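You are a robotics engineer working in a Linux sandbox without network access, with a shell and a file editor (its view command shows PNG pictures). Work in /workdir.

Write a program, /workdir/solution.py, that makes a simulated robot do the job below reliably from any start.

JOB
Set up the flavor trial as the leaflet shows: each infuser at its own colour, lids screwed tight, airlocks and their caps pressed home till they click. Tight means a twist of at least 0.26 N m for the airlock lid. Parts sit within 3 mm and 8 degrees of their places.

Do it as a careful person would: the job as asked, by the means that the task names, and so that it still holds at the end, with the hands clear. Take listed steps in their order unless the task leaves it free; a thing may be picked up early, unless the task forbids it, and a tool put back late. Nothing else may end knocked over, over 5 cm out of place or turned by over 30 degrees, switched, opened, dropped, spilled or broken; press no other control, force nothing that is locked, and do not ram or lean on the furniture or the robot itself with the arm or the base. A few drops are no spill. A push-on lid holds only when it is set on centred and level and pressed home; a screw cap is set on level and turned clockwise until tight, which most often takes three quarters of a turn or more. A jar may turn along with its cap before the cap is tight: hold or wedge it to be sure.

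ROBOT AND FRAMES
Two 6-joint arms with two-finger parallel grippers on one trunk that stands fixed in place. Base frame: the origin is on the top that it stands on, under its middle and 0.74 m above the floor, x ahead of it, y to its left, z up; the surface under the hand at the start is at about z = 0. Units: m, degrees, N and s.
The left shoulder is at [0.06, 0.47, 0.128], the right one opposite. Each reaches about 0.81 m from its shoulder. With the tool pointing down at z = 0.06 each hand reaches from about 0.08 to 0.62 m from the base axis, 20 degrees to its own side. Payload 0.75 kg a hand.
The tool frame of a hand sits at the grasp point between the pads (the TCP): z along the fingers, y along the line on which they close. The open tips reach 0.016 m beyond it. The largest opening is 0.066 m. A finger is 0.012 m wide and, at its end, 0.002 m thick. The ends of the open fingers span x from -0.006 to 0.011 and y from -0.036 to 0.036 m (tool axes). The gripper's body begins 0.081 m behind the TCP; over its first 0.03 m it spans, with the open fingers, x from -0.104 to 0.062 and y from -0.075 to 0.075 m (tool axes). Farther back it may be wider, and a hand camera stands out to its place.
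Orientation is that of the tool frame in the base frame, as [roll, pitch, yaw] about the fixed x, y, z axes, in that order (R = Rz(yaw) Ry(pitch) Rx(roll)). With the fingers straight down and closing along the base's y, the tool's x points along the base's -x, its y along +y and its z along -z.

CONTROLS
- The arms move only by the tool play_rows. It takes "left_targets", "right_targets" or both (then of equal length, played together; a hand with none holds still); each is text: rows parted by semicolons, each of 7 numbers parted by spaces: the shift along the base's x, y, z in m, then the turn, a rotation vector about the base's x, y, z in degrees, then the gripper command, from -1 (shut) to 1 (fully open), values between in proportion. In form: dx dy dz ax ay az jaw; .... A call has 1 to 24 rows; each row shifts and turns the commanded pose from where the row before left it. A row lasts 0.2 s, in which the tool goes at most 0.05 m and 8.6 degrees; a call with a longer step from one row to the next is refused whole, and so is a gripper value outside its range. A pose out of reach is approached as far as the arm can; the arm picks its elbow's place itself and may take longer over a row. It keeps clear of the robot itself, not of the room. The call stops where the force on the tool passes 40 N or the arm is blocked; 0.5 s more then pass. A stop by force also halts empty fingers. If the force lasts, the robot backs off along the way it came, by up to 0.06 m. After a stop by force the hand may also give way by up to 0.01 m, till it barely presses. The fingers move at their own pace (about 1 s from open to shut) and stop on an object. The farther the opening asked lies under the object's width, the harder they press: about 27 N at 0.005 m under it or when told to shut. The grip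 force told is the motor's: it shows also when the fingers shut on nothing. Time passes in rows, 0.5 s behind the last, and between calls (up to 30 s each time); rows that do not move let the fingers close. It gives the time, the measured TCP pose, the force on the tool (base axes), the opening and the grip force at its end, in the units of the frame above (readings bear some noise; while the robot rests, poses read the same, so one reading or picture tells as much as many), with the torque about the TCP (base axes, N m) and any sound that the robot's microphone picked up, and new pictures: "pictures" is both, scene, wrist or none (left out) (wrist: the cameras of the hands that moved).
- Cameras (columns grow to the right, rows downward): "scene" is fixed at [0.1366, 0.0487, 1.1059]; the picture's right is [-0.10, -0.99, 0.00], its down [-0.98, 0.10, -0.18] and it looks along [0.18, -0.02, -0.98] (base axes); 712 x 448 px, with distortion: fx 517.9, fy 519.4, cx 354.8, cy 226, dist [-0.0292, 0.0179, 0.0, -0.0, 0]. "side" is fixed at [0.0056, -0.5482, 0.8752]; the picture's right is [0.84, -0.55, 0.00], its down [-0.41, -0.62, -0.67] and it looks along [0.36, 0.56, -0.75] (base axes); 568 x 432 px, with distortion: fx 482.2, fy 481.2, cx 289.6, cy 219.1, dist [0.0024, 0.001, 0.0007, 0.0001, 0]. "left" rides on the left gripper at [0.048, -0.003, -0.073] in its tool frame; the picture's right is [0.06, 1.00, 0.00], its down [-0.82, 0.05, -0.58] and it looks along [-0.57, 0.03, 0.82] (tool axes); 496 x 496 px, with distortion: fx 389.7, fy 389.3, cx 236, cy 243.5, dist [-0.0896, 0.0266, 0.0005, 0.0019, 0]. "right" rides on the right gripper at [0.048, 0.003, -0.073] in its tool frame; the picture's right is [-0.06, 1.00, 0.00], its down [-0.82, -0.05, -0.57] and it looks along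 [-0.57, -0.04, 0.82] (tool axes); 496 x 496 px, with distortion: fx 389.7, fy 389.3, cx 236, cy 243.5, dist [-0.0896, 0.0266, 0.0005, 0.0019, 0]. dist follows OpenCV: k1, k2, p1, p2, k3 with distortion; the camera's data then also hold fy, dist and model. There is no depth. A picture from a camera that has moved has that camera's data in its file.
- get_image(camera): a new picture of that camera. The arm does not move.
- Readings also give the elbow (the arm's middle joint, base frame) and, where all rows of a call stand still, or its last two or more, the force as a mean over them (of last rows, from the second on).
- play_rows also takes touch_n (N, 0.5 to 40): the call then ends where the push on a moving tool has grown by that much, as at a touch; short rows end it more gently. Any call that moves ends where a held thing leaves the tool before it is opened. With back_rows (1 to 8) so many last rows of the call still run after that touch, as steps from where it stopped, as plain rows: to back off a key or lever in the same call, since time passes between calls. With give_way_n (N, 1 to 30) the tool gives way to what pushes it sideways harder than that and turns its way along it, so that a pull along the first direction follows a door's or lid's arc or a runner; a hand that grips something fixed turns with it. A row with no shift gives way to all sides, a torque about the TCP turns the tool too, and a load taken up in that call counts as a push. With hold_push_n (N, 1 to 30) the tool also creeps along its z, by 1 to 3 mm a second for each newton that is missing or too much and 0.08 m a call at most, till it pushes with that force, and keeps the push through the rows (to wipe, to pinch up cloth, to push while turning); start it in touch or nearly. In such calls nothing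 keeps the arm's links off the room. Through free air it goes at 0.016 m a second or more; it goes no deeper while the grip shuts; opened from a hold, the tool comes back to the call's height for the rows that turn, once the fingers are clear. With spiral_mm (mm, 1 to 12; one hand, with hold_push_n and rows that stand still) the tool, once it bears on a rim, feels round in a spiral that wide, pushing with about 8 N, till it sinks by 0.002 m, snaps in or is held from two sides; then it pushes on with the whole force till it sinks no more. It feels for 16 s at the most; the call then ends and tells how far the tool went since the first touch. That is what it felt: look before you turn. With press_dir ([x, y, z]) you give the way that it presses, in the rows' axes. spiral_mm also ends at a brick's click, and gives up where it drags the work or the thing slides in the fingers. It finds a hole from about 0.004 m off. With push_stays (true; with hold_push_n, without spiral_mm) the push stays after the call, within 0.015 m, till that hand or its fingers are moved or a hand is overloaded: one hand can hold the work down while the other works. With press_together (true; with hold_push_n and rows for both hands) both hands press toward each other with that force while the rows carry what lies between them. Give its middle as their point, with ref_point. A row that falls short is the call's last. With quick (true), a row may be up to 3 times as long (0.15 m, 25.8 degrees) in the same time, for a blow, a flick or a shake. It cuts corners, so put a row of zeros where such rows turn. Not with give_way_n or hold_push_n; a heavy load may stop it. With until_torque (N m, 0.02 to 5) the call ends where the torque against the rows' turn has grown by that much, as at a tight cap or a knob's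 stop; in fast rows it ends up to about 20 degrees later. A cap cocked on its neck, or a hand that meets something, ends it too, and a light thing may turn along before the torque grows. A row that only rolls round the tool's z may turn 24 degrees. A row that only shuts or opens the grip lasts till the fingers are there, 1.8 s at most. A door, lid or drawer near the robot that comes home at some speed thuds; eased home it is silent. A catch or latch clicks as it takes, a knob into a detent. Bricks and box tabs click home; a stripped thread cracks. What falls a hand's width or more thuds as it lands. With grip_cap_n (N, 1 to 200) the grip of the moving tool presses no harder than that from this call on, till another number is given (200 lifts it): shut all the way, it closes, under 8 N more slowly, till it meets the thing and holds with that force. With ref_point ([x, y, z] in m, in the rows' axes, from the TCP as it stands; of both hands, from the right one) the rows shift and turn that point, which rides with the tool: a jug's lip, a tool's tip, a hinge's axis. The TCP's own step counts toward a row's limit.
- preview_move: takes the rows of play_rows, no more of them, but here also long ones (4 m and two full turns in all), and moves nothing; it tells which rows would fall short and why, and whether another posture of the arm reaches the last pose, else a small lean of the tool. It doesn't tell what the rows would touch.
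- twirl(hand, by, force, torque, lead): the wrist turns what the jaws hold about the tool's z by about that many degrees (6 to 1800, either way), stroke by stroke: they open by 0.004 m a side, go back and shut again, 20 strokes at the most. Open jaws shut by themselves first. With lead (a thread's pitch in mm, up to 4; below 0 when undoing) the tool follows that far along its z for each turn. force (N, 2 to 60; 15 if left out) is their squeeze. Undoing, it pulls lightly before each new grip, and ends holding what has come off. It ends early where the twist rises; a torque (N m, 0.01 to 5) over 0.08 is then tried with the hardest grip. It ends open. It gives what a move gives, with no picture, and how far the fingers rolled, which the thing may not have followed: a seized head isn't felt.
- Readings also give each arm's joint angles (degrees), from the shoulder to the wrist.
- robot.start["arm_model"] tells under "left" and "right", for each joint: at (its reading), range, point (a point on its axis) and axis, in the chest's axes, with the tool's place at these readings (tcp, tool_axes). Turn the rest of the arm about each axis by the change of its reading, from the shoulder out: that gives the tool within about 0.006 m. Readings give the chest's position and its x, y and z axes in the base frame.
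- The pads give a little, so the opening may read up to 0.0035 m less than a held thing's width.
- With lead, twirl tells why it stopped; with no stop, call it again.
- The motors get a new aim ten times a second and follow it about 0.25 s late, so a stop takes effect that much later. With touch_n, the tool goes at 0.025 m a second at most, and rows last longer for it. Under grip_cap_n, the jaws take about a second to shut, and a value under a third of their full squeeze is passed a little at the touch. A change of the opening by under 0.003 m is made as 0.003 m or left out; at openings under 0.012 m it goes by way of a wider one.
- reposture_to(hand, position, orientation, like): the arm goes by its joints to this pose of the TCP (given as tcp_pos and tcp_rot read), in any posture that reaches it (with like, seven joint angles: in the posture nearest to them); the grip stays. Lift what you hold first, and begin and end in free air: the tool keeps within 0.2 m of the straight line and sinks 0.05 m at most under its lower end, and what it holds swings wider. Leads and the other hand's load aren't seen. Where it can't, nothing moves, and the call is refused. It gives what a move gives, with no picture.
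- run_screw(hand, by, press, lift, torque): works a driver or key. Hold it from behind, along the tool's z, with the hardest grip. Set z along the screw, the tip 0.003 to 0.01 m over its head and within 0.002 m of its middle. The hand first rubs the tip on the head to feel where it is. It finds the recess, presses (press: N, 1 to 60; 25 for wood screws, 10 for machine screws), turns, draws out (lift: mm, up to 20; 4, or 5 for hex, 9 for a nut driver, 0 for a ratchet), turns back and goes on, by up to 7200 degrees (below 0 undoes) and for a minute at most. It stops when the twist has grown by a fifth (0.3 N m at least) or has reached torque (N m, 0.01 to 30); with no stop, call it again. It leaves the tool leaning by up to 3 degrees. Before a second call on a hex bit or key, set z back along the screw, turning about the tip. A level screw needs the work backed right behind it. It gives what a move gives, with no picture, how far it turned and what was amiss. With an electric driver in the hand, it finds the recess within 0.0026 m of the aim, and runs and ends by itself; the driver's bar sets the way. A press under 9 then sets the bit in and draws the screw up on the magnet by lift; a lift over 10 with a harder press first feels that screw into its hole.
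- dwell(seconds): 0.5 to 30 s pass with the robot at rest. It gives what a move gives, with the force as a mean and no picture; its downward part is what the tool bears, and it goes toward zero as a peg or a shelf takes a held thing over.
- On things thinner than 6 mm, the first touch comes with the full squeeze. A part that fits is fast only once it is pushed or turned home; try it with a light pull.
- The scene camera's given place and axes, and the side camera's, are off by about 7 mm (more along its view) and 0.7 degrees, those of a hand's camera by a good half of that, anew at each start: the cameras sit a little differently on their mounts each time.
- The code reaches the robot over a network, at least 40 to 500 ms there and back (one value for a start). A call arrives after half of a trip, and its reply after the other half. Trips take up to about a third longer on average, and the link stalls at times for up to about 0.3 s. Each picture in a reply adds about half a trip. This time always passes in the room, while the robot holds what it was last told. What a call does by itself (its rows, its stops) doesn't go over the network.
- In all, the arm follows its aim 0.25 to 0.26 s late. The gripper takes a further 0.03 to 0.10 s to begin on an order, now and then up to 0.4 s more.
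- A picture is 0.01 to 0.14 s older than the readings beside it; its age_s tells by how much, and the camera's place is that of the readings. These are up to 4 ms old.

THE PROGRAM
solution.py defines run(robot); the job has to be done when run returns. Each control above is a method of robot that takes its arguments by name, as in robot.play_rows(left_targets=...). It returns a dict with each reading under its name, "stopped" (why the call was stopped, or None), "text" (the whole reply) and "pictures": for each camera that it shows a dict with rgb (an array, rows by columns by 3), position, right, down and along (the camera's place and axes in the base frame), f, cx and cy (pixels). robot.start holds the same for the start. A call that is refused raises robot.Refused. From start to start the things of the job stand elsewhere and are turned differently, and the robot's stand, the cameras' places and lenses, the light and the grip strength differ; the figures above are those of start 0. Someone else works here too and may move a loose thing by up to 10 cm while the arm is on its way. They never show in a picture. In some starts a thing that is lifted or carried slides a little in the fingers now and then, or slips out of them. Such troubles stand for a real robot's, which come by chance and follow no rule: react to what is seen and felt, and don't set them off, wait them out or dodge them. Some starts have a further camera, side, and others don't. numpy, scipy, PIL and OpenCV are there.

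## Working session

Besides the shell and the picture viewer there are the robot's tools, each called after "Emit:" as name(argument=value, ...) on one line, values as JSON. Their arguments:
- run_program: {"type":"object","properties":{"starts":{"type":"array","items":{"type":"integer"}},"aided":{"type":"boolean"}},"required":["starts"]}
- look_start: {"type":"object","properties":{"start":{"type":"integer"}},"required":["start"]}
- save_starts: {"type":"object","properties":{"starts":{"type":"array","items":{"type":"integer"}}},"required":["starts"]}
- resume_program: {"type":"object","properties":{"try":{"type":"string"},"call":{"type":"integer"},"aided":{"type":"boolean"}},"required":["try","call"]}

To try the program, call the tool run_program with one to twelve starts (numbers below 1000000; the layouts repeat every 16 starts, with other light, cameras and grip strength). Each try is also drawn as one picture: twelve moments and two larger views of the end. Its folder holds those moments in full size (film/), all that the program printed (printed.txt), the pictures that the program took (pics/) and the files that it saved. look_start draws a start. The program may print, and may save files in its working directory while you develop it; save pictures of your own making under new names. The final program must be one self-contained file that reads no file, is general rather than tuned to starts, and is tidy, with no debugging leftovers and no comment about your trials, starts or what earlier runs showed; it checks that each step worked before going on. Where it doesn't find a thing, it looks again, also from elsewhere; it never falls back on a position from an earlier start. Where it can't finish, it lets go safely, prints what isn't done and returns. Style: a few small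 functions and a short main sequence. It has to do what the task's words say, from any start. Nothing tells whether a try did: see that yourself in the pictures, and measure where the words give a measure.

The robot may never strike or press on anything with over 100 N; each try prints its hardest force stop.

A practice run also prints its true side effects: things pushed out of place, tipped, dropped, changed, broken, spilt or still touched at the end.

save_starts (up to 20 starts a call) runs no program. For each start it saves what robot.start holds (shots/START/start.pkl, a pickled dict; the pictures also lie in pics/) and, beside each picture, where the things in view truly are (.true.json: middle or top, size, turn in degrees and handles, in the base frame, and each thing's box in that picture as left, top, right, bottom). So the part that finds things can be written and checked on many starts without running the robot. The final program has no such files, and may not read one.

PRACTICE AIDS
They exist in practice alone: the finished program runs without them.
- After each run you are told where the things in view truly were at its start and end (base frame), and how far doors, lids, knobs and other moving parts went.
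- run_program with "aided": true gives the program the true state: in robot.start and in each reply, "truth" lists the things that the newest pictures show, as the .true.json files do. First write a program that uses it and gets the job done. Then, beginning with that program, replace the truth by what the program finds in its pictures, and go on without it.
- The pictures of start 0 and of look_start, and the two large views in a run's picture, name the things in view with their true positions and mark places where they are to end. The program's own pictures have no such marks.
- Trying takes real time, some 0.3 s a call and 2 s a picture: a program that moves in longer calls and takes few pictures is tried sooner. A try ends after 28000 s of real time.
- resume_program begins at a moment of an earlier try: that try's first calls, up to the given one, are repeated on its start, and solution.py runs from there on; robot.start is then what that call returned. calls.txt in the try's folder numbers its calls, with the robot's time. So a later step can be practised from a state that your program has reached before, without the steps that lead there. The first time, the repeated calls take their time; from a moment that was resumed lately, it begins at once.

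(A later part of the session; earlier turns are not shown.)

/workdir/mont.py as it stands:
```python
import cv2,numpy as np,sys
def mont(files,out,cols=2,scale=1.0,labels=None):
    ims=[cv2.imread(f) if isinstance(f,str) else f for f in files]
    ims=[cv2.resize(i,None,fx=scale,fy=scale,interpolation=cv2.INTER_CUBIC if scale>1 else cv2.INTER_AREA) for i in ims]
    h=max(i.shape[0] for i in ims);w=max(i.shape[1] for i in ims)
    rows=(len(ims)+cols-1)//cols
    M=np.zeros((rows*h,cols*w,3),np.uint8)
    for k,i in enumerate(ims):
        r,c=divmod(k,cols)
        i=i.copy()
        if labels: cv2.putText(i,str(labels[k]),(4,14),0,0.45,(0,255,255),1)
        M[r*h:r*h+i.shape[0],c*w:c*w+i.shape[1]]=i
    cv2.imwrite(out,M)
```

View /workdir/v/sc0.png

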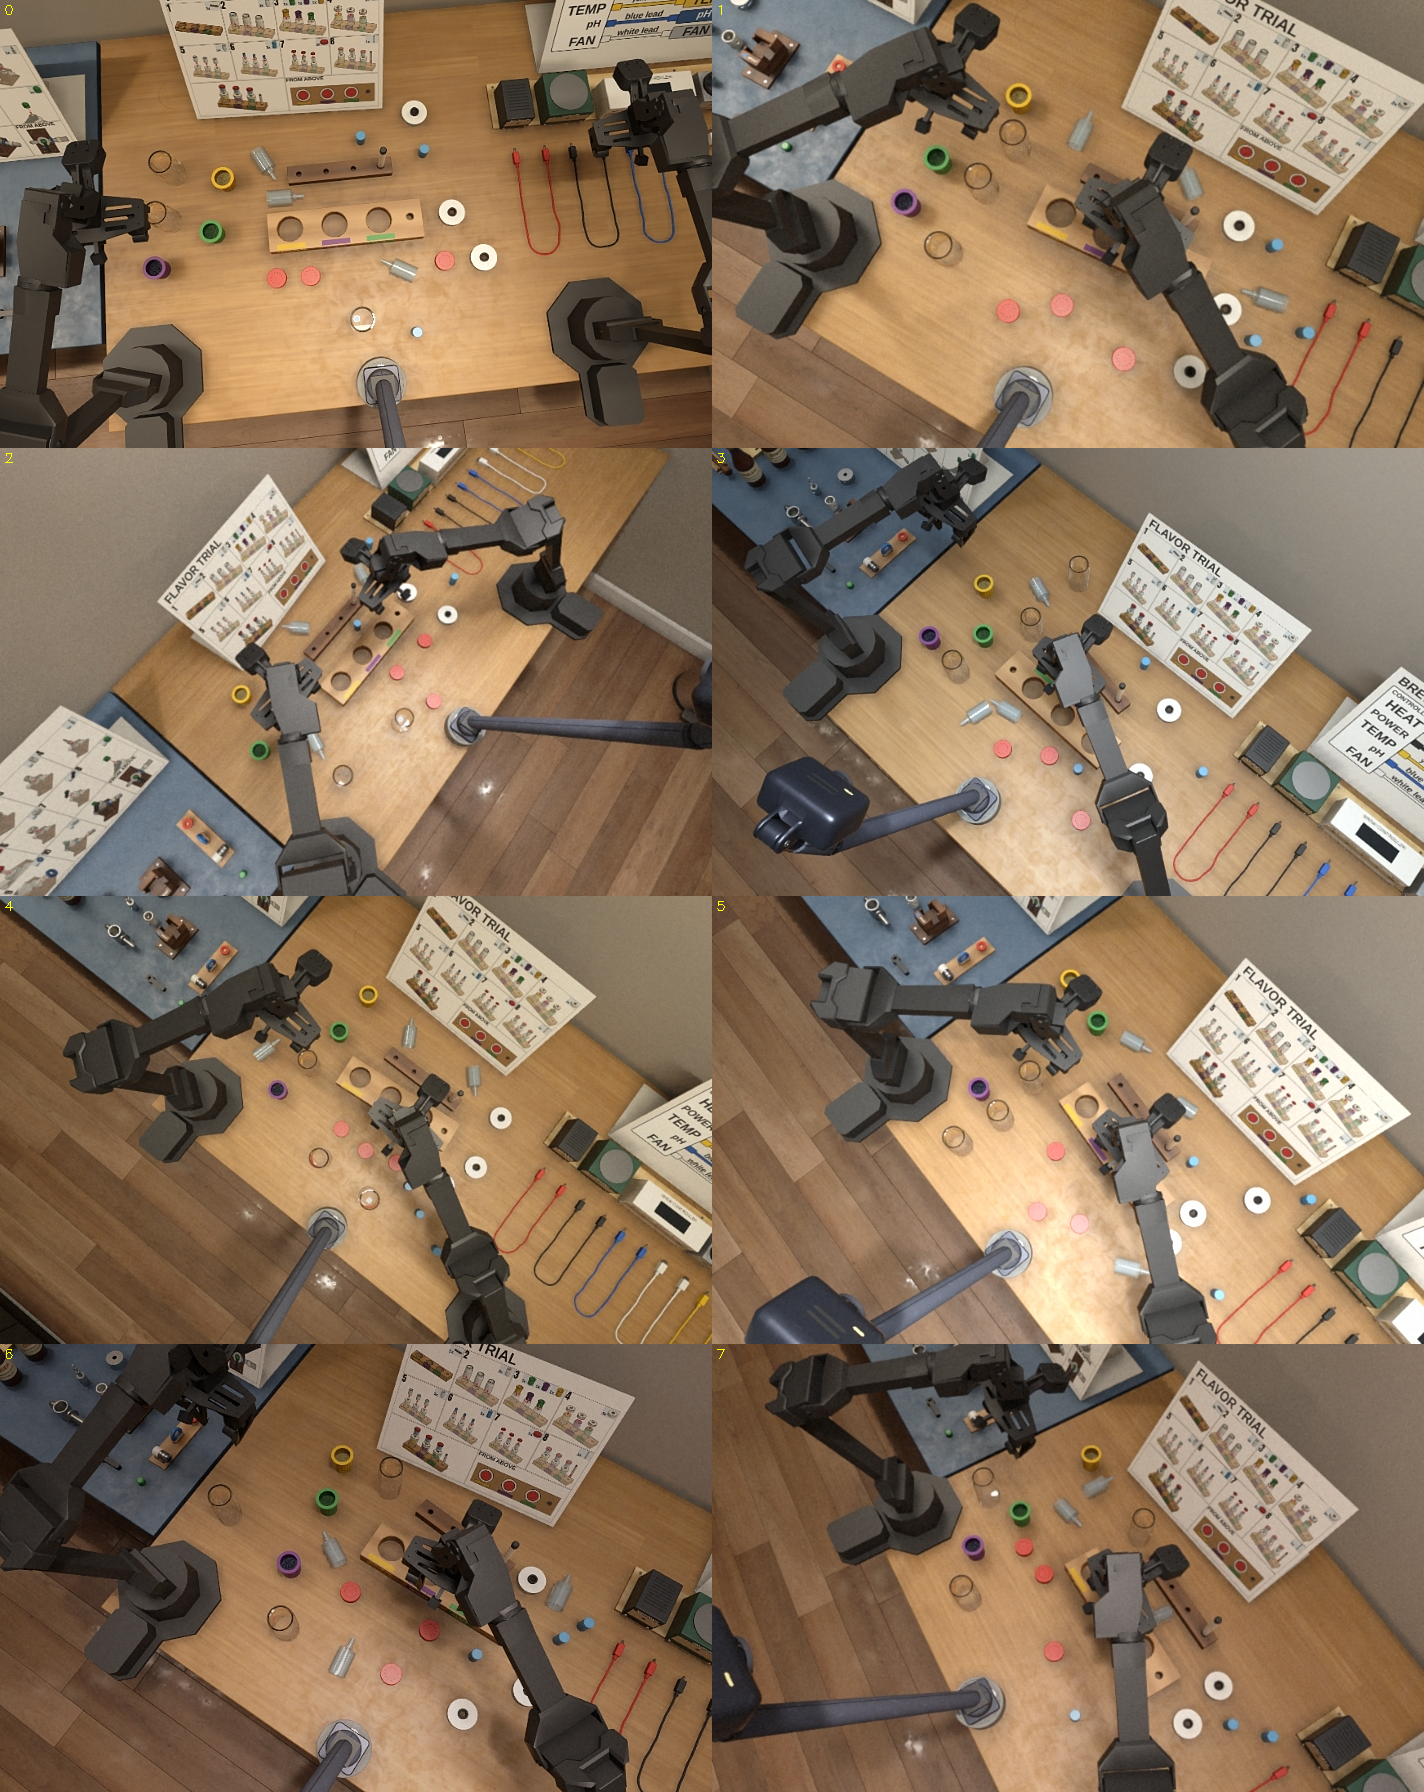

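View /workdir/v/sc1.png

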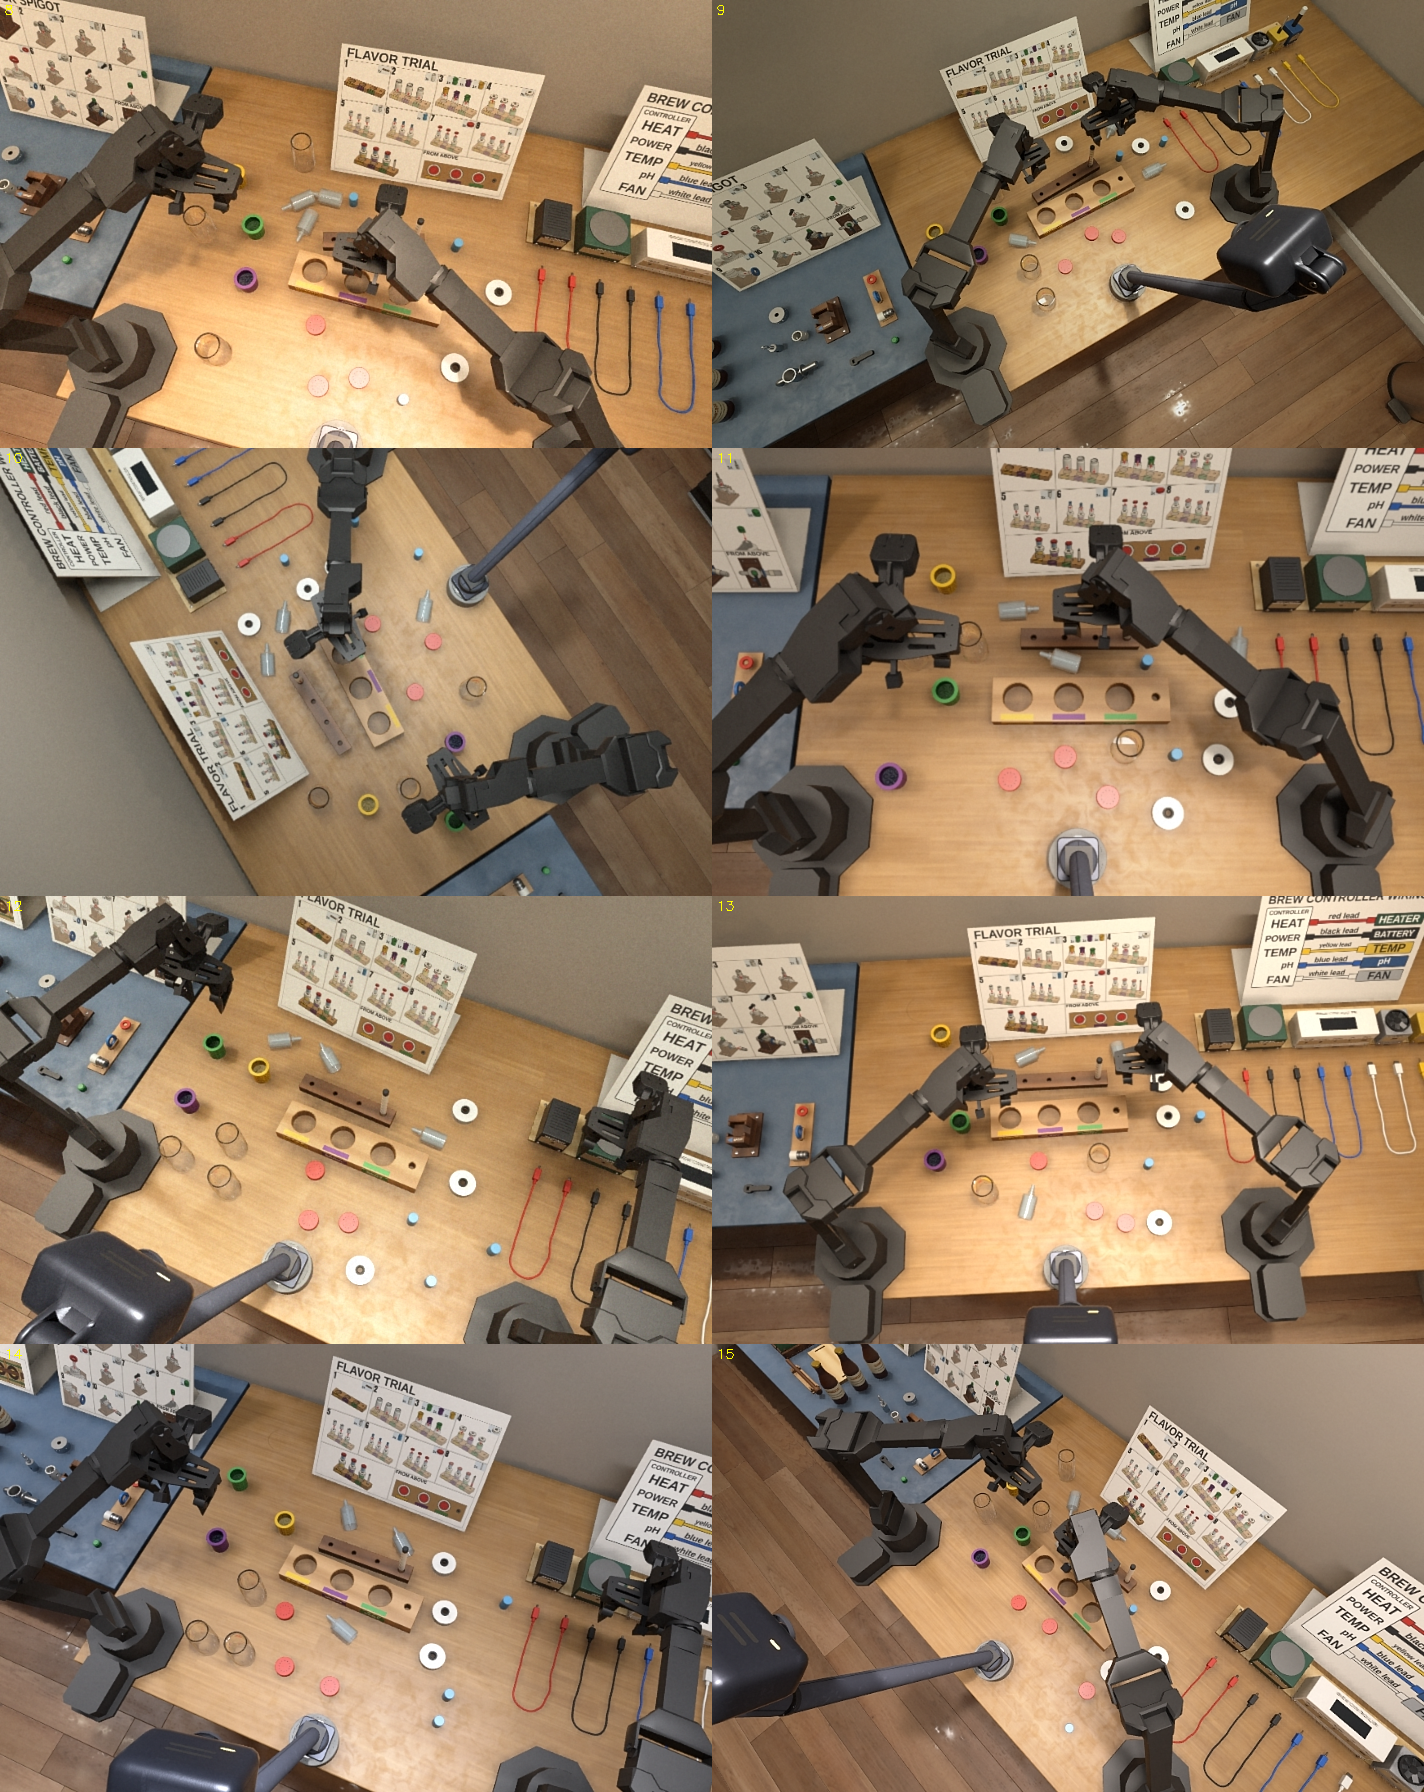

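```bash
cd /workdir; python3 -c "
import pickle,json,glob
for i in range(16):
    d=pickle.load(open(f'shots/{i}/start.pkl','rb'))
    P=d['pictures']
    print(i,list(P),P['scene']['position'],P['scene']['f'],P['scene']['rgb'].shape,P['left']['rgb'].shape,P['left']['f'],P['right']['f'],d['left_tcp_pos'],d['right_tcp_pos'], d['arm_model']['left']['point'][1],d['chest position'])
for i in range(16):
    T={}
    for f in glob.glob(f'shots/{i}/pics/*.true.json'):
        for t in json.load(open(f))['things']:
            T[(t['name'],tuple(t['centre']))]=t
    print(i,len(T),'; '.join(f\"{k[0].split()[-1] if 'infuser' not in k[0] else k[0].split()[0]} {k[1][0]:.2f},{k[1][1]:.2f}\"+(f\" y{t['yaw']:.0f} t{t['tilt']}\" if t['tilt'] or 'holder' in k[0] else '') for k,t in sorted(T.items())))
print(list(d))
"
```

```text
0 ['scene', 'right', 'left', 'side'] [0.1366 0.0487 1.1059] 517.9 (448, 712, 3) (496, 496, 3) 389.7 389.7 [0.3032, 0.3984, 0.3022] [0.3946, -0.4697, 0.202] [0.06, 0.47, 0.0] [0.0001, 0.0001, 0.1281]
1 ['scene', 'right', 'left', 'side'] [ 0.1222 -0.0286  1.0582] 578.2 (448, 712, 3) (496, 496, 3) 389.7 389.7 [0.3112, 0.2801, 0.2748] [0.2865, -0.0278, 0.2613] [0.06, 0.47, 0.0] [-0.0001, -0.0, 0.128]
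2 ['scene', 'right', 'left', 'side'] [0.124  0.3074 1.0306] 383.9 (448, 712, 3) (496, 496, 3) 389.7 389.7 [0.3297, 0.2575, 0.2599] [0.3421, -0.0783, 0.2173] [0.06, 0.47, 0.0] [0.0, -0.0, 0.1281]
3 ['scene', 'right', 'left', 'side'] [ 0.0092 -0.24    1.3218] 578.2 (448, 712, 3) (496, 496, 3) 389.7 389.7 [0.3678, 0.3969, 0.2588] [0.2865, -0.011, 0.2174] [0.06, 0.47, 0.0] [-0.0, -0.0001, 0.128]
4 ['scene', 'right', 'left', 'side'] [0.1771 0.0604 1.0744] 411.5 (448, 712, 3) (496, 496, 3) 389.7 389.7 [0.2906, 0.3026, 0.3271] [0.2871, 0.006, 0.2163] [0.06, 0.47, 0.0] [0.0001, -0.0001, 0.128]
5 ['scene', 'right', 'left', 'side'] [ 0.1068 -0.0795  1.179 ] 520.5 (448, 712, 3) (496, 496, 3) 389.7 389.7 [0.2824, 0.214, 0.2966] [0.286, -0.0138, 0.2168] [0.06, 0.47, 0.0] [0.0001, 0.0001, 0.1281]
6 ['scene', 'right', 'left', 'side'] [ 0.0209 -0.0056  1.0294] 522.0 (448, 712, 3) (496, 496, 3) 389.7 389.7 [0.3031, 0.4255, 0.3189] [0.2875, -0.0002, 0.2168] [0.06, 0.47, 0.0] [-0.0001, 0.0001, 0.128]
7 ['scene', 'right', 'left', 'side'] [ 0.0969 -0.1901  1.048 ] 502.0 (448, 712, 3) (496, 496, 3) 389.7 389.7 [0.2897, 0.3617, 0.2604] [0.287, -0.0116, 0.2168] [0.06, 0.47, 0.0] [0.0001, 0.0002, 0.128]
8 ['scene', 'right', 'left', 'side'] [ 0.0313 -0.0157  0.9728] 460.6 (448, 712, 3) (496, 496, 3) 389.7 389.7 [0.2982, 0.2943, 0.3319] [0.2864, -0.0066, 0.2161] [0.06, 0.47, 0.0] [-0.0001, 0.0001, 0.1279]
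9 ['scene', 'right', 'left', 'side'] [-0.1104  0.2608  1.0605] 381.7 (448, 712, 3) (496, 496, 3) 389.7 389.7 [0.32, 0.1501, 0.2393] [0.3334, -0.1112, 0.2175] [0.06, 0.47, 0.0] [0.0002, 0.0, 0.128]
10 ['scene', 'right', 'left', 'side'] [0.4624 0.1983 1.4293] 578.2 (448, 712, 3) (496, 496, 3) 389.7 389.7 [0.3338, 0.3493, 0.2877] [0.3512, -0.0304, 0.2184] [0.06, 0.47, 0.0] [0.0001, 0.0001, 0.1281]
11 ['scene', 'right', 'left', 'side'] [0.0505 0.0337 1.0139] 548.8 (448, 712, 3) (496, 496, 3) 389.7 389.7 [0.2678, 0.2325, 0.3333] [0.3495, -0.0374, 0.2166] [0.06, 0.47, 0.0] [0.0001, -0.0, 0.1279]
12 ['scene', 'right', 'left', 'side'] [-0.0681 -0.1762  1.0613] 514.4 (448, 712, 3) (496, 496, 3) 389.7 389.7 [0.3786, 0.3454, 0.2399] [0.395, -0.4698, 0.2024] [0.06, 0.47, 0.0] [-0.0003, -0.0, 0.128]
13 ['scene', 'right', 'left', 'side'] [-0.0841  0.0032  1.358 ] 578.2 (448, 712, 3) (496, 496, 3) 389.7 389.7 [0.3187, 0.1534, 0.2538] [0.369, -0.1947, 0.2186] [0.06, 0.47, 0.0] [-0.0001, -0.0001, 0.1281]
14 ['scene', 'right', 'left', 'side'] [-0.0817 -0.1182  1.1192] 513.3 (448, 712, 3) (496, 496, 3) 389.7 389.7 [0.2547, 0.3326, 0.3458] [0.3949, -0.47, 0.2021] [0.06, 0.47, 0.0] [0.0, 0.0001, 0.128]
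15 ['scene', 'right', 'left', 'side'] [ 0.0538 -0.2237  0.9877] 367.3 (448, 712, 3) (496, 496, 3) 389.7 389.7 [0.295, 0.1963, 0.2703] [0.2839, -0.0341, 0.2169] [0.06, 0.47, 0.0] [-0.0, 0.0, 0.128]
0 16 bell 0.09,-0.09; bell 0.48,-0.15; bell 0.52,-0.01; body 0.41,0.16 y-157 t90; body 0.48,0.20 y142 t90; cap 0.23,0.20; lid 0.23,-0.25; lid 0.34,-0.19; berry 0.28,0.44; ginger 0.46,0.29; holder 0.33,0.04 y-90 t0; mint 0.34,0.32; thermometer 0.46,-0.05; jar 0.13,0.03; jar 0.38,0.42; jar 0.49,0.41
1 16 bell 0.28,-0.30; bell 0.34,-0.38; bell 0.45,-0.26; body 0.48,0.15 y-61 t90; body 0.49,-0.07 y-17 t90; cap 0.11,0.10; lid 0.18,-0.23; lid 0.30,-0.24; berry 0.19,0.36; ginger 0.47,0.28; holder 0.32,-0.01 y-86 t0; mint 0.29,0.35; thermometer 0.41,-0.10; jar 0.15,0.25; jar 0.29,0.25; jar 0.38,0.24
2 16 bell 0.27,-0.35; bell 0.40,-0.05; bell 0.54,-0.29; body 0.28,0.28 y93 t90; body 0.49,-0.19 y87 t90; cap 0.23,-0.01; lid 0.22,-0.24; lid 0.35,-0.23; berry 0.37,0.28; ginger 0.52,0.30; holder 0.33,-0.01 y-90 t0; mint 0.38,0.38; thermometer 0.46,-0.10; jar 0.14,0.10; jar 0.17,0.30; jar 0.46,0.22
3 16 bell 0.20,-0.12; bell 0.38,-0.34; bell 0.50,-0.07; body 0.14,0.15 y102 t90; body 0.48,0.24 y-176 t90; cap 0.12,0.04; lid 0.18,-0.30; lid 0.28,-0.23; berry 0.20,0.36; ginger 0.39,0.36; holder 0.28,0.01 y89 t0; mint 0.29,0.27; thermometer 0.39,-0.08; jar 0.19,0.25; jar 0.39,0.19; jar 0.57,0.20
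4 16 bell 0.12,-0.25; bell 0.17,-0.16; bell 0.21,-0.10; body 0.27,0.41 y-79 t90; body 0.53,-0.07 y155 t90; cap 0.22,0.13; lid 0.27,-0.17; lid 0.36,-0.21; berry 0.20,0.32; ginger 0.54,0.29; holder 0.36,0.05 y-85 t0; mint 0.41,0.29; thermometer 0.46,-0.05; jar 0.12,-0.04; jar 0.13,0.12; jar 0.30,0.29
5 16 bell 0.29,-0.35; bell 0.44,-0.11; bell 0.58,-0.33; body 0.51,0.01 y40 t90; body 0.53,0.19 y-136 t90; cap 0.22,0.11; lid 0.28,-0.20; lid 0.36,-0.19; berry 0.17,0.33; ginger 0.51,0.41; holder 0.33,0.02 y-95 t0; mint 0.49,0.28; thermometer 0.42,-0.05; jar 0.06,0.26; jar 0.17,0.24; jar 0.28,0.27
6 16 bell 0.28,-0.12; bell 0.40,-0.25; bell 0.45,-0.28; body 0.32,0.24 y-6 t90; body 0.49,-0.21 y-63 t90; cap 0.26,0.15; lid 0.17,-0.15; lid 0.28,-0.24; berry 0.23,0.29; ginger 0.49,0.33; holder 0.37,0.01 y-90 t0; mint 0.39,0.30; thermometer 0.47,-0.07; jar 0.13,0.22; jar 0.26,0.47; jar 0.50,0.21
7 16 bell 0.15,-0.12; bell 0.41,-0.28; bell 0.47,-0.34; body 0.37,0.28 y-144 t90; body 0.42,-0.03 y25 t54; cap 0.24,0.26; lid 0.20,-0.22; lid 0.34,-0.24; berry 0.14,0.31; ginger 0.48,0.38; holder 0.34,0.01 y-90 t0; mint 0.27,0.33; thermometer 0.47,-0.11; jar 0.08,0.21; jar 0.23,0.42; jar 0.48,0.16
8 16 bell 0.12,-0.10; bell 0.47,-0.16; bell 0.52,0.10; body 0.48,0.22 y66 t90; body 0.51,0.16 y24 t90; cap 0.10,0.06; lid 0.20,-0.20; lid 0.29,-0.26; berry 0.27,0.27; ginger 0.50,0.38; holder 0.32,0.02 y-91 t0; mint 0.39,0.29; thermometer 0.45,-0.06; jar 0.11,0.28; jar 0.36,0.41; jar 0.60,0.24
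9 16 bell 0.34,-0.35; bell 0.36,-0.19; bell 0.48,-0.31; body 0.25,0.20 y166 t90; body 0.46,-0.23 y63 t90; cap 0.13,0.13; lid 0.11,-0.27; lid 0.36,-0.28; berry 0.27,0.33; ginger 0.39,0.41; holder 0.28,-0.01 y-90 t0; mint 0.35,0.23; thermometer 0.37,-0.09; jar 0.06,0.22; jar 0.16,0.22; jar 0.43,0.21
10 16 bell 0.06,-0.14; bell 0.15,-0.29; bell 0.35,-0.30; body 0.43,-0.18 y166 t90; body 0.52,-0.11 y176 t90; cap 0.15,0.07; lid 0.25,-0.22; lid 0.34,-0.21; berry 0.24,0.31; ginger 0.50,0.32; holder 0.36,0.05 y-95 t0; mint 0.34,0.46; thermometer 0.48,-0.02; jar 0.14,0.22; jar 0.40,0.34; jar 0.58,0.24
11 16 bell 0.18,-0.18; bell 0.35,-0.14; bell 0.47,-0.09; body 0.36,0.03 y162 t90; body 0.46,0.11 y-151 t90; cap 0.14,0.12; lid 0.07,-0.16; lid 0.17,-0.26; berry 0.14,0.33; ginger 0.52,0.26; holder 0.28,-0.01 y-90 t0; mint 0.29,0.24; thermometer 0.41,-0.10; jar 0.19,-0.09; jar 0.37,0.31; jar 0.39,0.19
12 16 bell 0.09,-0.27; bell 0.19,-0.19; bell 0.20,-0.37; body 0.47,0.25 y-124 t90; body 0.48,0.13 y-13 t90; cap 0.10,0.01; lid 0.06,-0.13; lid 0.31,-0.26; berry 0.23,0.37; ginger 0.37,0.26; holder 0.29,-0.01 y-90 t0; mint 0.39,0.39; thermometer 0.39,-0.04; jar 0.10,0.19; jar 0.11,0.32; jar 0.18,0.22
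13 16 bell 0.23,-0.21; bell 0.34,-0.34; bell 0.45,-0.35; body 0.51,-0.16 y125 t90; body 0.53,0.06 y-131 t90; cap 0.25,0.05; lid 0.09,-0.22; lid 0.35,-0.27; berry 0.26,0.30; ginger 0.58,0.29; holder 0.36,0.00 y-89 t0; mint 0.35,0.24; thermometer 0.46,-0.10; jar 0.18,0.18; jar 0.24,-0.09; jar 0.52,0.18
14 16 bell 0.13,-0.22; bell 0.19,-0.23; bell 0.44,-0.28; body 0.50,-0.01 y-20 t90; body 0.52,0.14 y-33 t90; cap 0.23,0.18; lid 0.26,-0.17; lid 0.37,-0.16; berry 0.33,0.40; ginger 0.43,0.27; holder 0.34,0.06 y-92 t0; mint 0.51,0.44; thermometer 0.43,-0.03; jar 0.10,0.31; jar 0.11,0.22; jar 0.24,0.26
15 16 bell 0.03,-0.25; bell 0.35,-0.05; bell 0.35,-0.17; body 0.36,0.08 y-161 t90; body 0.50,0.03 y-151 t90; cap 0.15,0.07; lid 0.20,-0.23; lid 0.31,-0.29; berry 0.16,0.24; ginger 0.39,0.35; holder 0.27,-0.02 y-92 t0; mint 0.29,0.20; thermometer 0.41,-0.10; jar 0.27,0.34; jar 0.37,0.20; jar 0.55,0.28
['stopped', 'text', 't', 'left_tcp_pos', 'left_tcp_rot', 'left_ft_force', 'left_moment', 'left_grip_width', 'left_gripper_force', 'left_joint angles', 'left_elbow', 'right_tcp_pos', 'right_tcp_rot', 'right_ft_force', 'right_moment', 'right_grip_width', 'right_gripper_force', 'right_joint angles', 'right_elbow', 'chest position', 'chest axes', 'pictures', 'arm_model']
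```

```bash
cd /workdir; python3 -c "
from mont import *
import cv2
ims=[]
for i in (1,11,12,8):
    ims.append(cv2.imread(f'shots/{i}/pics/000_side.png'))
mont(ims,'v/side.png',2,1.5)
"
cat > solution.py <<'E'
import numpy as np, cv2
from scipy.spatial.transform import Rotation as Rot
class Arm:
    def __init__(s,robot,h):
        s.r=robot;s.h=h;s.last=robot.start
        s.p=np.array(robot.start[h+'_tcp_pos']);s.R=Rot.from_euler('xyz',robot.start[h+'_tcp_rot'],degrees=True);s.jaw=1
    def go(s,p,R,pics='wrist',**kw):
        p=np.array(p,float)
        d=p-s.p;rv=(R*s.R.inv()).as_rotvec(degrees=True)
        n=int(max(1,np.ceil(np.linalg.norm(d)/0.04),np.ceil(np.linalg.norm(rv)/8)))
        rows=[' '.join('%.5f'%v for v in [*(d/n),*(rv/n),s.jaw])]*n
        while rows:
            part,rows=rows[:24],rows[24:]
            o=s.r.play_rows(**{s.h+'_targets':';'.join(part)},pictures=pics if not rows else 'none',**kw)
        s.p=p;s.R=R;s.last=o
        print(p,R.as_euler('xyz',degrees=True).round(1),'\n',o['text'])
        return o
def ori(yaw=0,pitch=0):
    return Rot.from_euler('z',yaw,degrees=True)*Rot.from_euler('y',pitch,degrees=True)*Rot.from_euler('xyz',[180,0,180],degrees=True)
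def run(robot):
    L=Arm(robot,'left')
    L.go([0.35,0.25,0.32],ori(0,-20))
    L.go([0.50,0.20,0.28],ori(0,-25))
    L.go([0.56,0.20,0.26],ori(0,-25))
    L.go([0.56,0.10,0.26],ori(0,-25))
    L.go([0.54,0.03,0.26],ori(-10,-25))
    L.go([0.53,0.05,0.18],ori(-10,-25))
    L.go([0.53,0.20,0.18],ori(0,-25))
    L.go([0.40,0.20,0.30],ori(0,0),pics='both')
E
```

```text
(no output)
```

View /workdir/v/side.png

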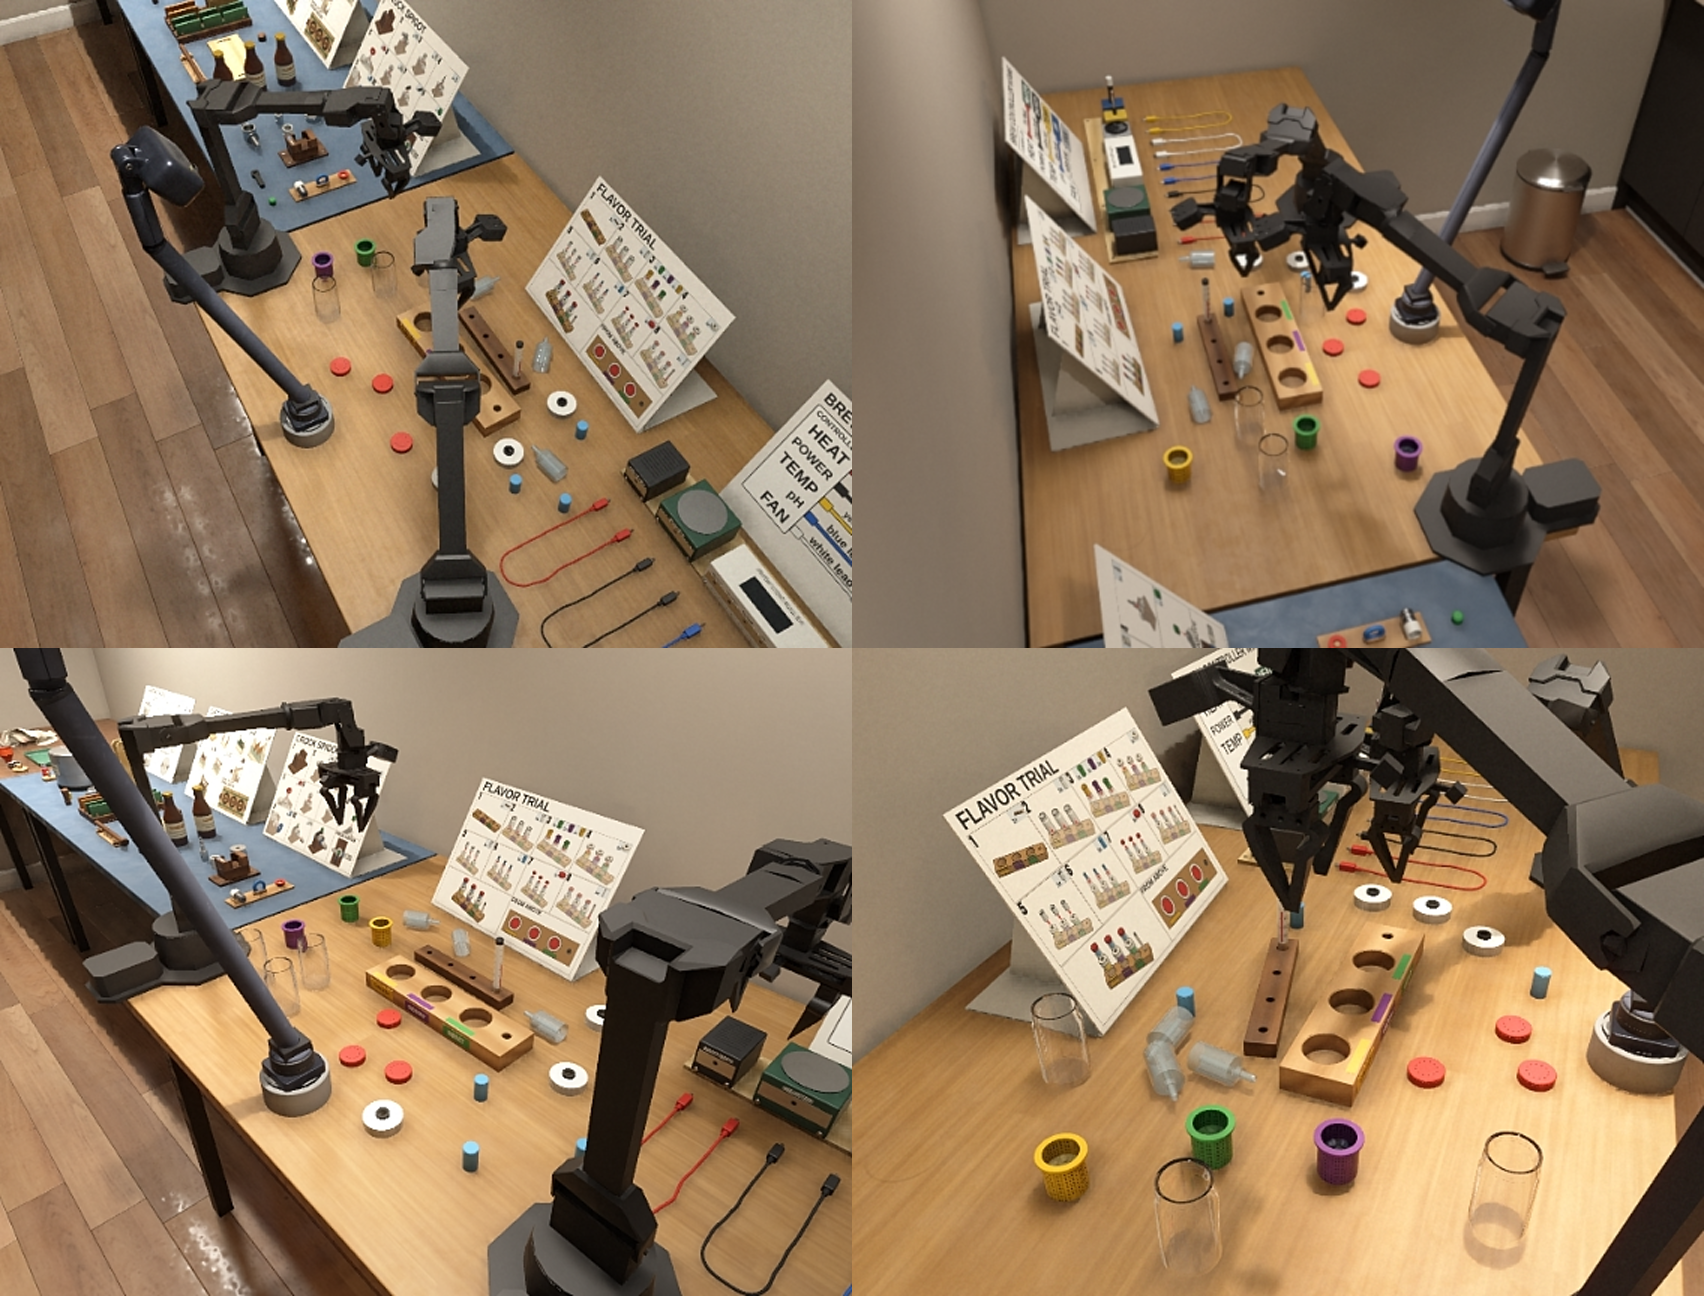

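Emit:
run_program(starts=[0], aided=true)

```text
start 0: the program ran to its end; ended at 11 s after 8 calls; force stops 0; side effects: none; picture: runs/003_start0/film.png
truly, at the start (base frame, m): jar holder middle [0.33, 0.04, 0.017], turned -90.0 degrees; trial jar middle [0.13, 0.026, 0.048], turned -160.0 degrees; ginger infuser middle [0.456, 0.291, 0.024], turned 6.0 degrees; airlock bell middle [0.479, -0.149, 0.019], turned 88.0 degrees; trial jar middle [0.384, 0.421, 0.048], turned -169.0 degrees; berry infuser middle [0.279, 0.444, 0.024], turned 23.0 degrees; airlock bell middle [0.524, -0.013, 0.019], turned 76.0 degrees; trial jar middle [0.489, 0.406, 0.048], turned -41.0 degrees; mint infuser middle [0.343, 0.323, 0.024], turned -74.0 degrees; airlock bell middle [0.092, -0.085, 0.019], turned 157.0 degrees; stick thermometer middle [0.455, -0.05, 0.067], turned -90.0 degrees; airlock lid middle [0.232, -0.248, 0.011], turned 132.0 degrees; airlock body middle [0.407, 0.162, 0.018], turned -157.0 degrees; airlock cap middle [0.235, 0.197, 0.006], turned 169.0 degrees; airlock lid middle [0.337, -0.193, 0.011], turned -29.0 degrees; airlock body middle [0.484, 0.2, 0.018], turned 142.0 degrees
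truly, at the end (base frame, m): jar holder middle [0.33, 0.04, 0.017], turned -90.0 degrees; trial jar middle [0.13, 0.026, 0.048], turned -160.0 degrees; ginger infuser middle [0.456, 0.291, 0.024], turned 6.0 degrees; airlock bell middle [0.479, -0.149, 0.019], turned 88.0 degrees; trial jar middle [0.384, 0.421, 0.048], turned -169.0 degrees; berry infuser middle [0.279, 0.444, 0.024], turned 23.0 degrees; airlock bell middle [0.524, -0.013, 0.019], turned 76.0 degrees; trial jar middle [0.489, 0.406, 0.048], turned -41.0 degrees; mint infuser middle [0.343, 0.323, 0.024], turned -74.0 degrees; airlock bell middle [0.092, -0.085, 0.019], turned 157.0 degrees; stick thermometer middle [0.455, -0.05, 0.067], turned -90.0 degrees; airlock lid middle [0.232, -0.248, 0.011], turned 132.0 degrees; airlock body middle [0.407, 0.162, 0.018], turned -157.0 degrees; airlock cap middle [0.235, 0.197, 0.006], turned 169.0 degrees; airlock lid middle [0.337, -0.193, 0.011], turned -29.0 degrees; airlock body middle [0.484, 0.2, 0.018], turned 142.0 degrees
of: [200.0, -140.0]
chest position: [0.0001, 0.0001, 0.1281]
chest axes: [[1.0, 0.0, 0.0], [0.0, 1.0, 0.0], [0.0, 0.0, 1.0]]
[0.53 0.05 0.18] [180.  25. 170.] 
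 t: 7.5
left_tcp_pos: [0.5458, 0.1691, 0.1616]
left_tcp_rot: [178.6, 23.7, 178.3]
left_ft_force: [14.1, -11.0, 1.8]
left_moment: [-0.01, 0.12, -0.06]
left_grip_width: 0.0659
left_gripper_force: 0.1
left_joint angles: [36.8, 31.2, 0.0, 60.6, -15.5, 69.9, 38.3]
left_elbow: [0.225, 0.3462, 0.354]
right_tcp_pos: [0.3947, -0.4698, 0.2022]
right_tcp_rot: [-180.0, -1.1, 179.7]
right_ft_force: [-1.4, -0.7, -0.3]
right_moment: [0.03, -0.06, -0.03]
right_grip_width: 0.0659
right_gripper_force: 0.0
right_joint angles: [0.0, -3.7, 0.0, 99.3, 0.0, 85.6, 0.3]
right_elbow: [0.1002, -0.4701, 0.4311]
left joints allow a turn about the tool's z of: [210.0, -130.0]
chest position: [0.0001, 0.0001, 0.1281]
chest axes: [[1.0, 0.0, 0.0], [0.0, 1.0, 0.0], [0.0, 0.0, 1.0]]
[0.53 0.2  0.18] [180.  25. 180.] 
 t: 8.9
left_tcp_pos: [0.5482, 0.3225, 0.1672]
left_tcp_rot: [179.3, 24.1, -170.6]
left_ft_force: [11.4, -6.0, 0.4]
left_moment: [0.02, 0.1, 0.1]
left_grip_width: 0.0659
left_gripper_force: 0.0
left_joint angles: [21.8, 16.8, 0.0, 82.4, -14.7, 61.0, 36.2]
left_elbow: [0.1941, 0.417, 0.3979]
right_tcp_pos: [0.3947, -0.4698, 0.2022]
right_tcp_rot: [-180.0, -1.1, 179.7]
right_ft_force: [-1.1, -0.2, -0.1]
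right_moment: [0.03, -0.08, 0.0]
right_grip_width: 0.0659
right_gripper_force: 0.0
right_joint angles: [0.0, -3.7, 0.0, 99.3, 0.0, 85.6, 0.3]
right_elbow: [0.1002, -0.4701, 0.4311]
left joints allow a turn about the tool's z of: [210.0, -140.0]
chest position: [0.0001, 0.0001, 0.1281]
chest axes: [[1.0, 0.0, 0.0], [0.0, 1.0, 0.0], [0.0, 0.0, 1.0]]
[0.4 0.2 0.3] [180.   0. 180.] 
 t: 10.6
left_tcp_pos: [0.4202, 0.3245, 0.2874]
left_tcp_rot: [175.1, -0.5, -171.3]
left_ft_force: [-0.3, 0.4, -5.6]
left_moment: [0.05, -0.07, 0.04]
left_grip_width: 0.0659
left_gripper_force: 0.1
left_joint angles: [24.0, 9.4, 0.0, 66.7, -4.0, 107.0, 31.5]
left_elbow: [0.1591, 0.426, 0.4141]
right_tcp_pos: [0.3948, -0.4698, 0.2023]
right_tcp_rot: [-180.0, -1.1, 179.7]
right_ft_force: [-1.2, 0.0, -0.8]
right_moment: [0.01, -0.03, 0.03]
right_grip_width: 0.0659
right_gripper_force: 0.0
right_joint angles: [0.0, -3.7, 0.0, 99.3, 0.0, 85.6, 0.3]
right_elbow: [0.1002, -0.4701, 0.4311]
left joints allow a turn about the tool's z of: [200.0, -140.0]
chest position: [0.0001, 0.0001, 0.1281]
chest axes: [[1.0, 0.0, 0.0], [0.0, 1.0, 0.0], [0.0, 0.0, 1.0]]
```

```bash
cd /workdir; ls runs/003_start0 runs/003_start0/pics; cat runs/003_start0/calls.txt; grep -v -E "^right|^chest|elbow|moment|grip" runs/003_start0/printed.txt | head -80
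```

```text
runs/003_start0:
calls.txt
film
film.png
pics
printed.txt
solution.py

runs/003_start0/pics:
000_left.json
000_left.png
000_right.json
000_right.png
000_scene.json
000_scene.png
000_side.json
000_side.png
001_left.json
001_left.png
002_left.json
002_left.png
003_left.json
003_left.png
004_left.json
004_left.png
006_left.json
006_left.png
007_left.json
007_left.png
008_left.json
008_left.png
009_left.json
009_left.png
009_scene.json
009_scene.png
1 1.4 s play_rows
2 3.0 s play_rows
3 4.0 s play_rows
4 5.2 s play_rows
5 6.1 s play_rows
6 7.5 s play_rows
7 8.9 s play_rows
8 10.6 s play_rows
[0.35 0.25 0.32] [180.  20. 180.] 
 t: 1.4
left_tcp_pos: [0.3465, 0.2496, 0.3175]
left_tcp_rot: [179.4, 19.5, 179.3]
left_ft_force: [-6.2, 5.0, -6.3]
left_joint angles: [45.2, -7.2, 0.0, 83.2, -13.9, 90.3, 42.8]
left joints allow a turn about the tool's z of: [210.0, -130.0]
[0.5  0.2  0.28] [180.  25. 180.] 
 t: 3.0
left_tcp_pos: [0.4956, 0.1996, 0.2737]
left_tcp_rot: [179.4, 24.2, 179.6]
left_ft_force: [-10.6, 7.0, -7.8]
left_joint angles: [37.5, 18.8, 0.0, 59.1, -14.9, 83.0, 36.5]
left joints allow a turn about the tool's z of: [210.0, -130.0]
[0.56 0.2  0.26] [180.  25. 180.] 
 t: 4.0
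left_tcp_pos: [0.5594, 0.2019, 0.253]
left_tcp_rot: [179.3, 24.4, 179.7]
left_ft_force: [-14.7, 8.7, -8.2]
left_joint angles: [33.0, 31.7, 0.0, 42.2, -13.5, 85.7, 31.3]
left joints allow a turn about the tool's z of: [200.0, -140.0]
[0.56 0.1  0.26] [180.  25. 180.] 
 t: 5.2
left_tcp_pos: [0.5586, 0.1562, 0.2503]
left_tcp_rot: [179.2, 24.1, 179.4]
left_ft_force: [-7.9, 5.8, -2.4]
left_joint angles: [37.1, 46.4, 0.0, 15.5, -14.9, 98.5, 31.9]
left hand out of reach, approached as far as the arm can: row 2 (row 2: the arm is stretched; short by 0.023 m and 0.0 degrees)
left joints allow a turn about the tool's z of: [200.0, -140.0]
[0.54 0.03 0.26] [180.  25. 170.] 
 t: 6.1
left_tcp_pos: [0.5586, 0.1546, 0.2532]
left_tcp_rot: [179.4, 24.6, 179.4]
left_ft_force: [-2.6, 2.8, 0.9]
left_joint angles: [37.3, 47.1, 0.0, 13.8, -15.0, 99.0, 31.7]
left hand out of reach, approached as far as the arm can: row 1 (row 1: the arm is stretched; short by 0.033 m and 4.0 degrees)
left joints allow a turn about the tool's z of: [200.0, -140.0]
[0.53 0.05 0.18] [180.  25. 170.] 
 t: 7.5
left_tcp_pos: [0.5458, 0.1691, 0.1616]
left_tcp_rot: [178.6, 23.7, 178.3]
left_ft_force: [14.1, -11.0, 1.8]
left_joint angles: [36.8, 31.2, 0.0, 60.6, -15.5, 69.9, 38.3]
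left joints allow a turn about the tool's z of: [210.0, -130.0]
[0.53 0.2  0.18] [180.  25. 180.] 
 t: 8.9
left_tcp_pos: [0.5482, 0.3225, 0.1672]
left_tcp_rot: [179.3, 24.1, -170.6]
left_ft_force: [11.4, -6.0, 0.4]
left_joint angles: [21.8, 16.8, 0.0, 82.4, -14.7, 61.0, 36.2]
left joints allow a turn about the tool's z of: [210.0, -140.0]
[0.4 0.2 0.3] [180.   0. 180.] 
 t: 10.6
left_tcp_pos: [0.4202, 0.3245, 0.2874]
left_tcp_rot: [175.1, -0.5, -171.3]
left_ft_force: [-0.3, 0.4, -5.6]
left_joint angles: [24.0, 9.4, 0.0, 66.7, -4.0, 107.0, 31.5]
left joints allow a turn about the tool's z of: [200.0, -140.0]
```

```bash
cd /workdir; python3 -c "
from mont import *
import cv2
ims=[cv2.rotate(cv2.imread(f'runs/003_start0/pics/{i:03d}_left.png'),cv2.ROTATE_180) for i in (2,3,4,7)]
mont(ims,'v/a.png',2,1.8)
"
```

```text
(no output)
```

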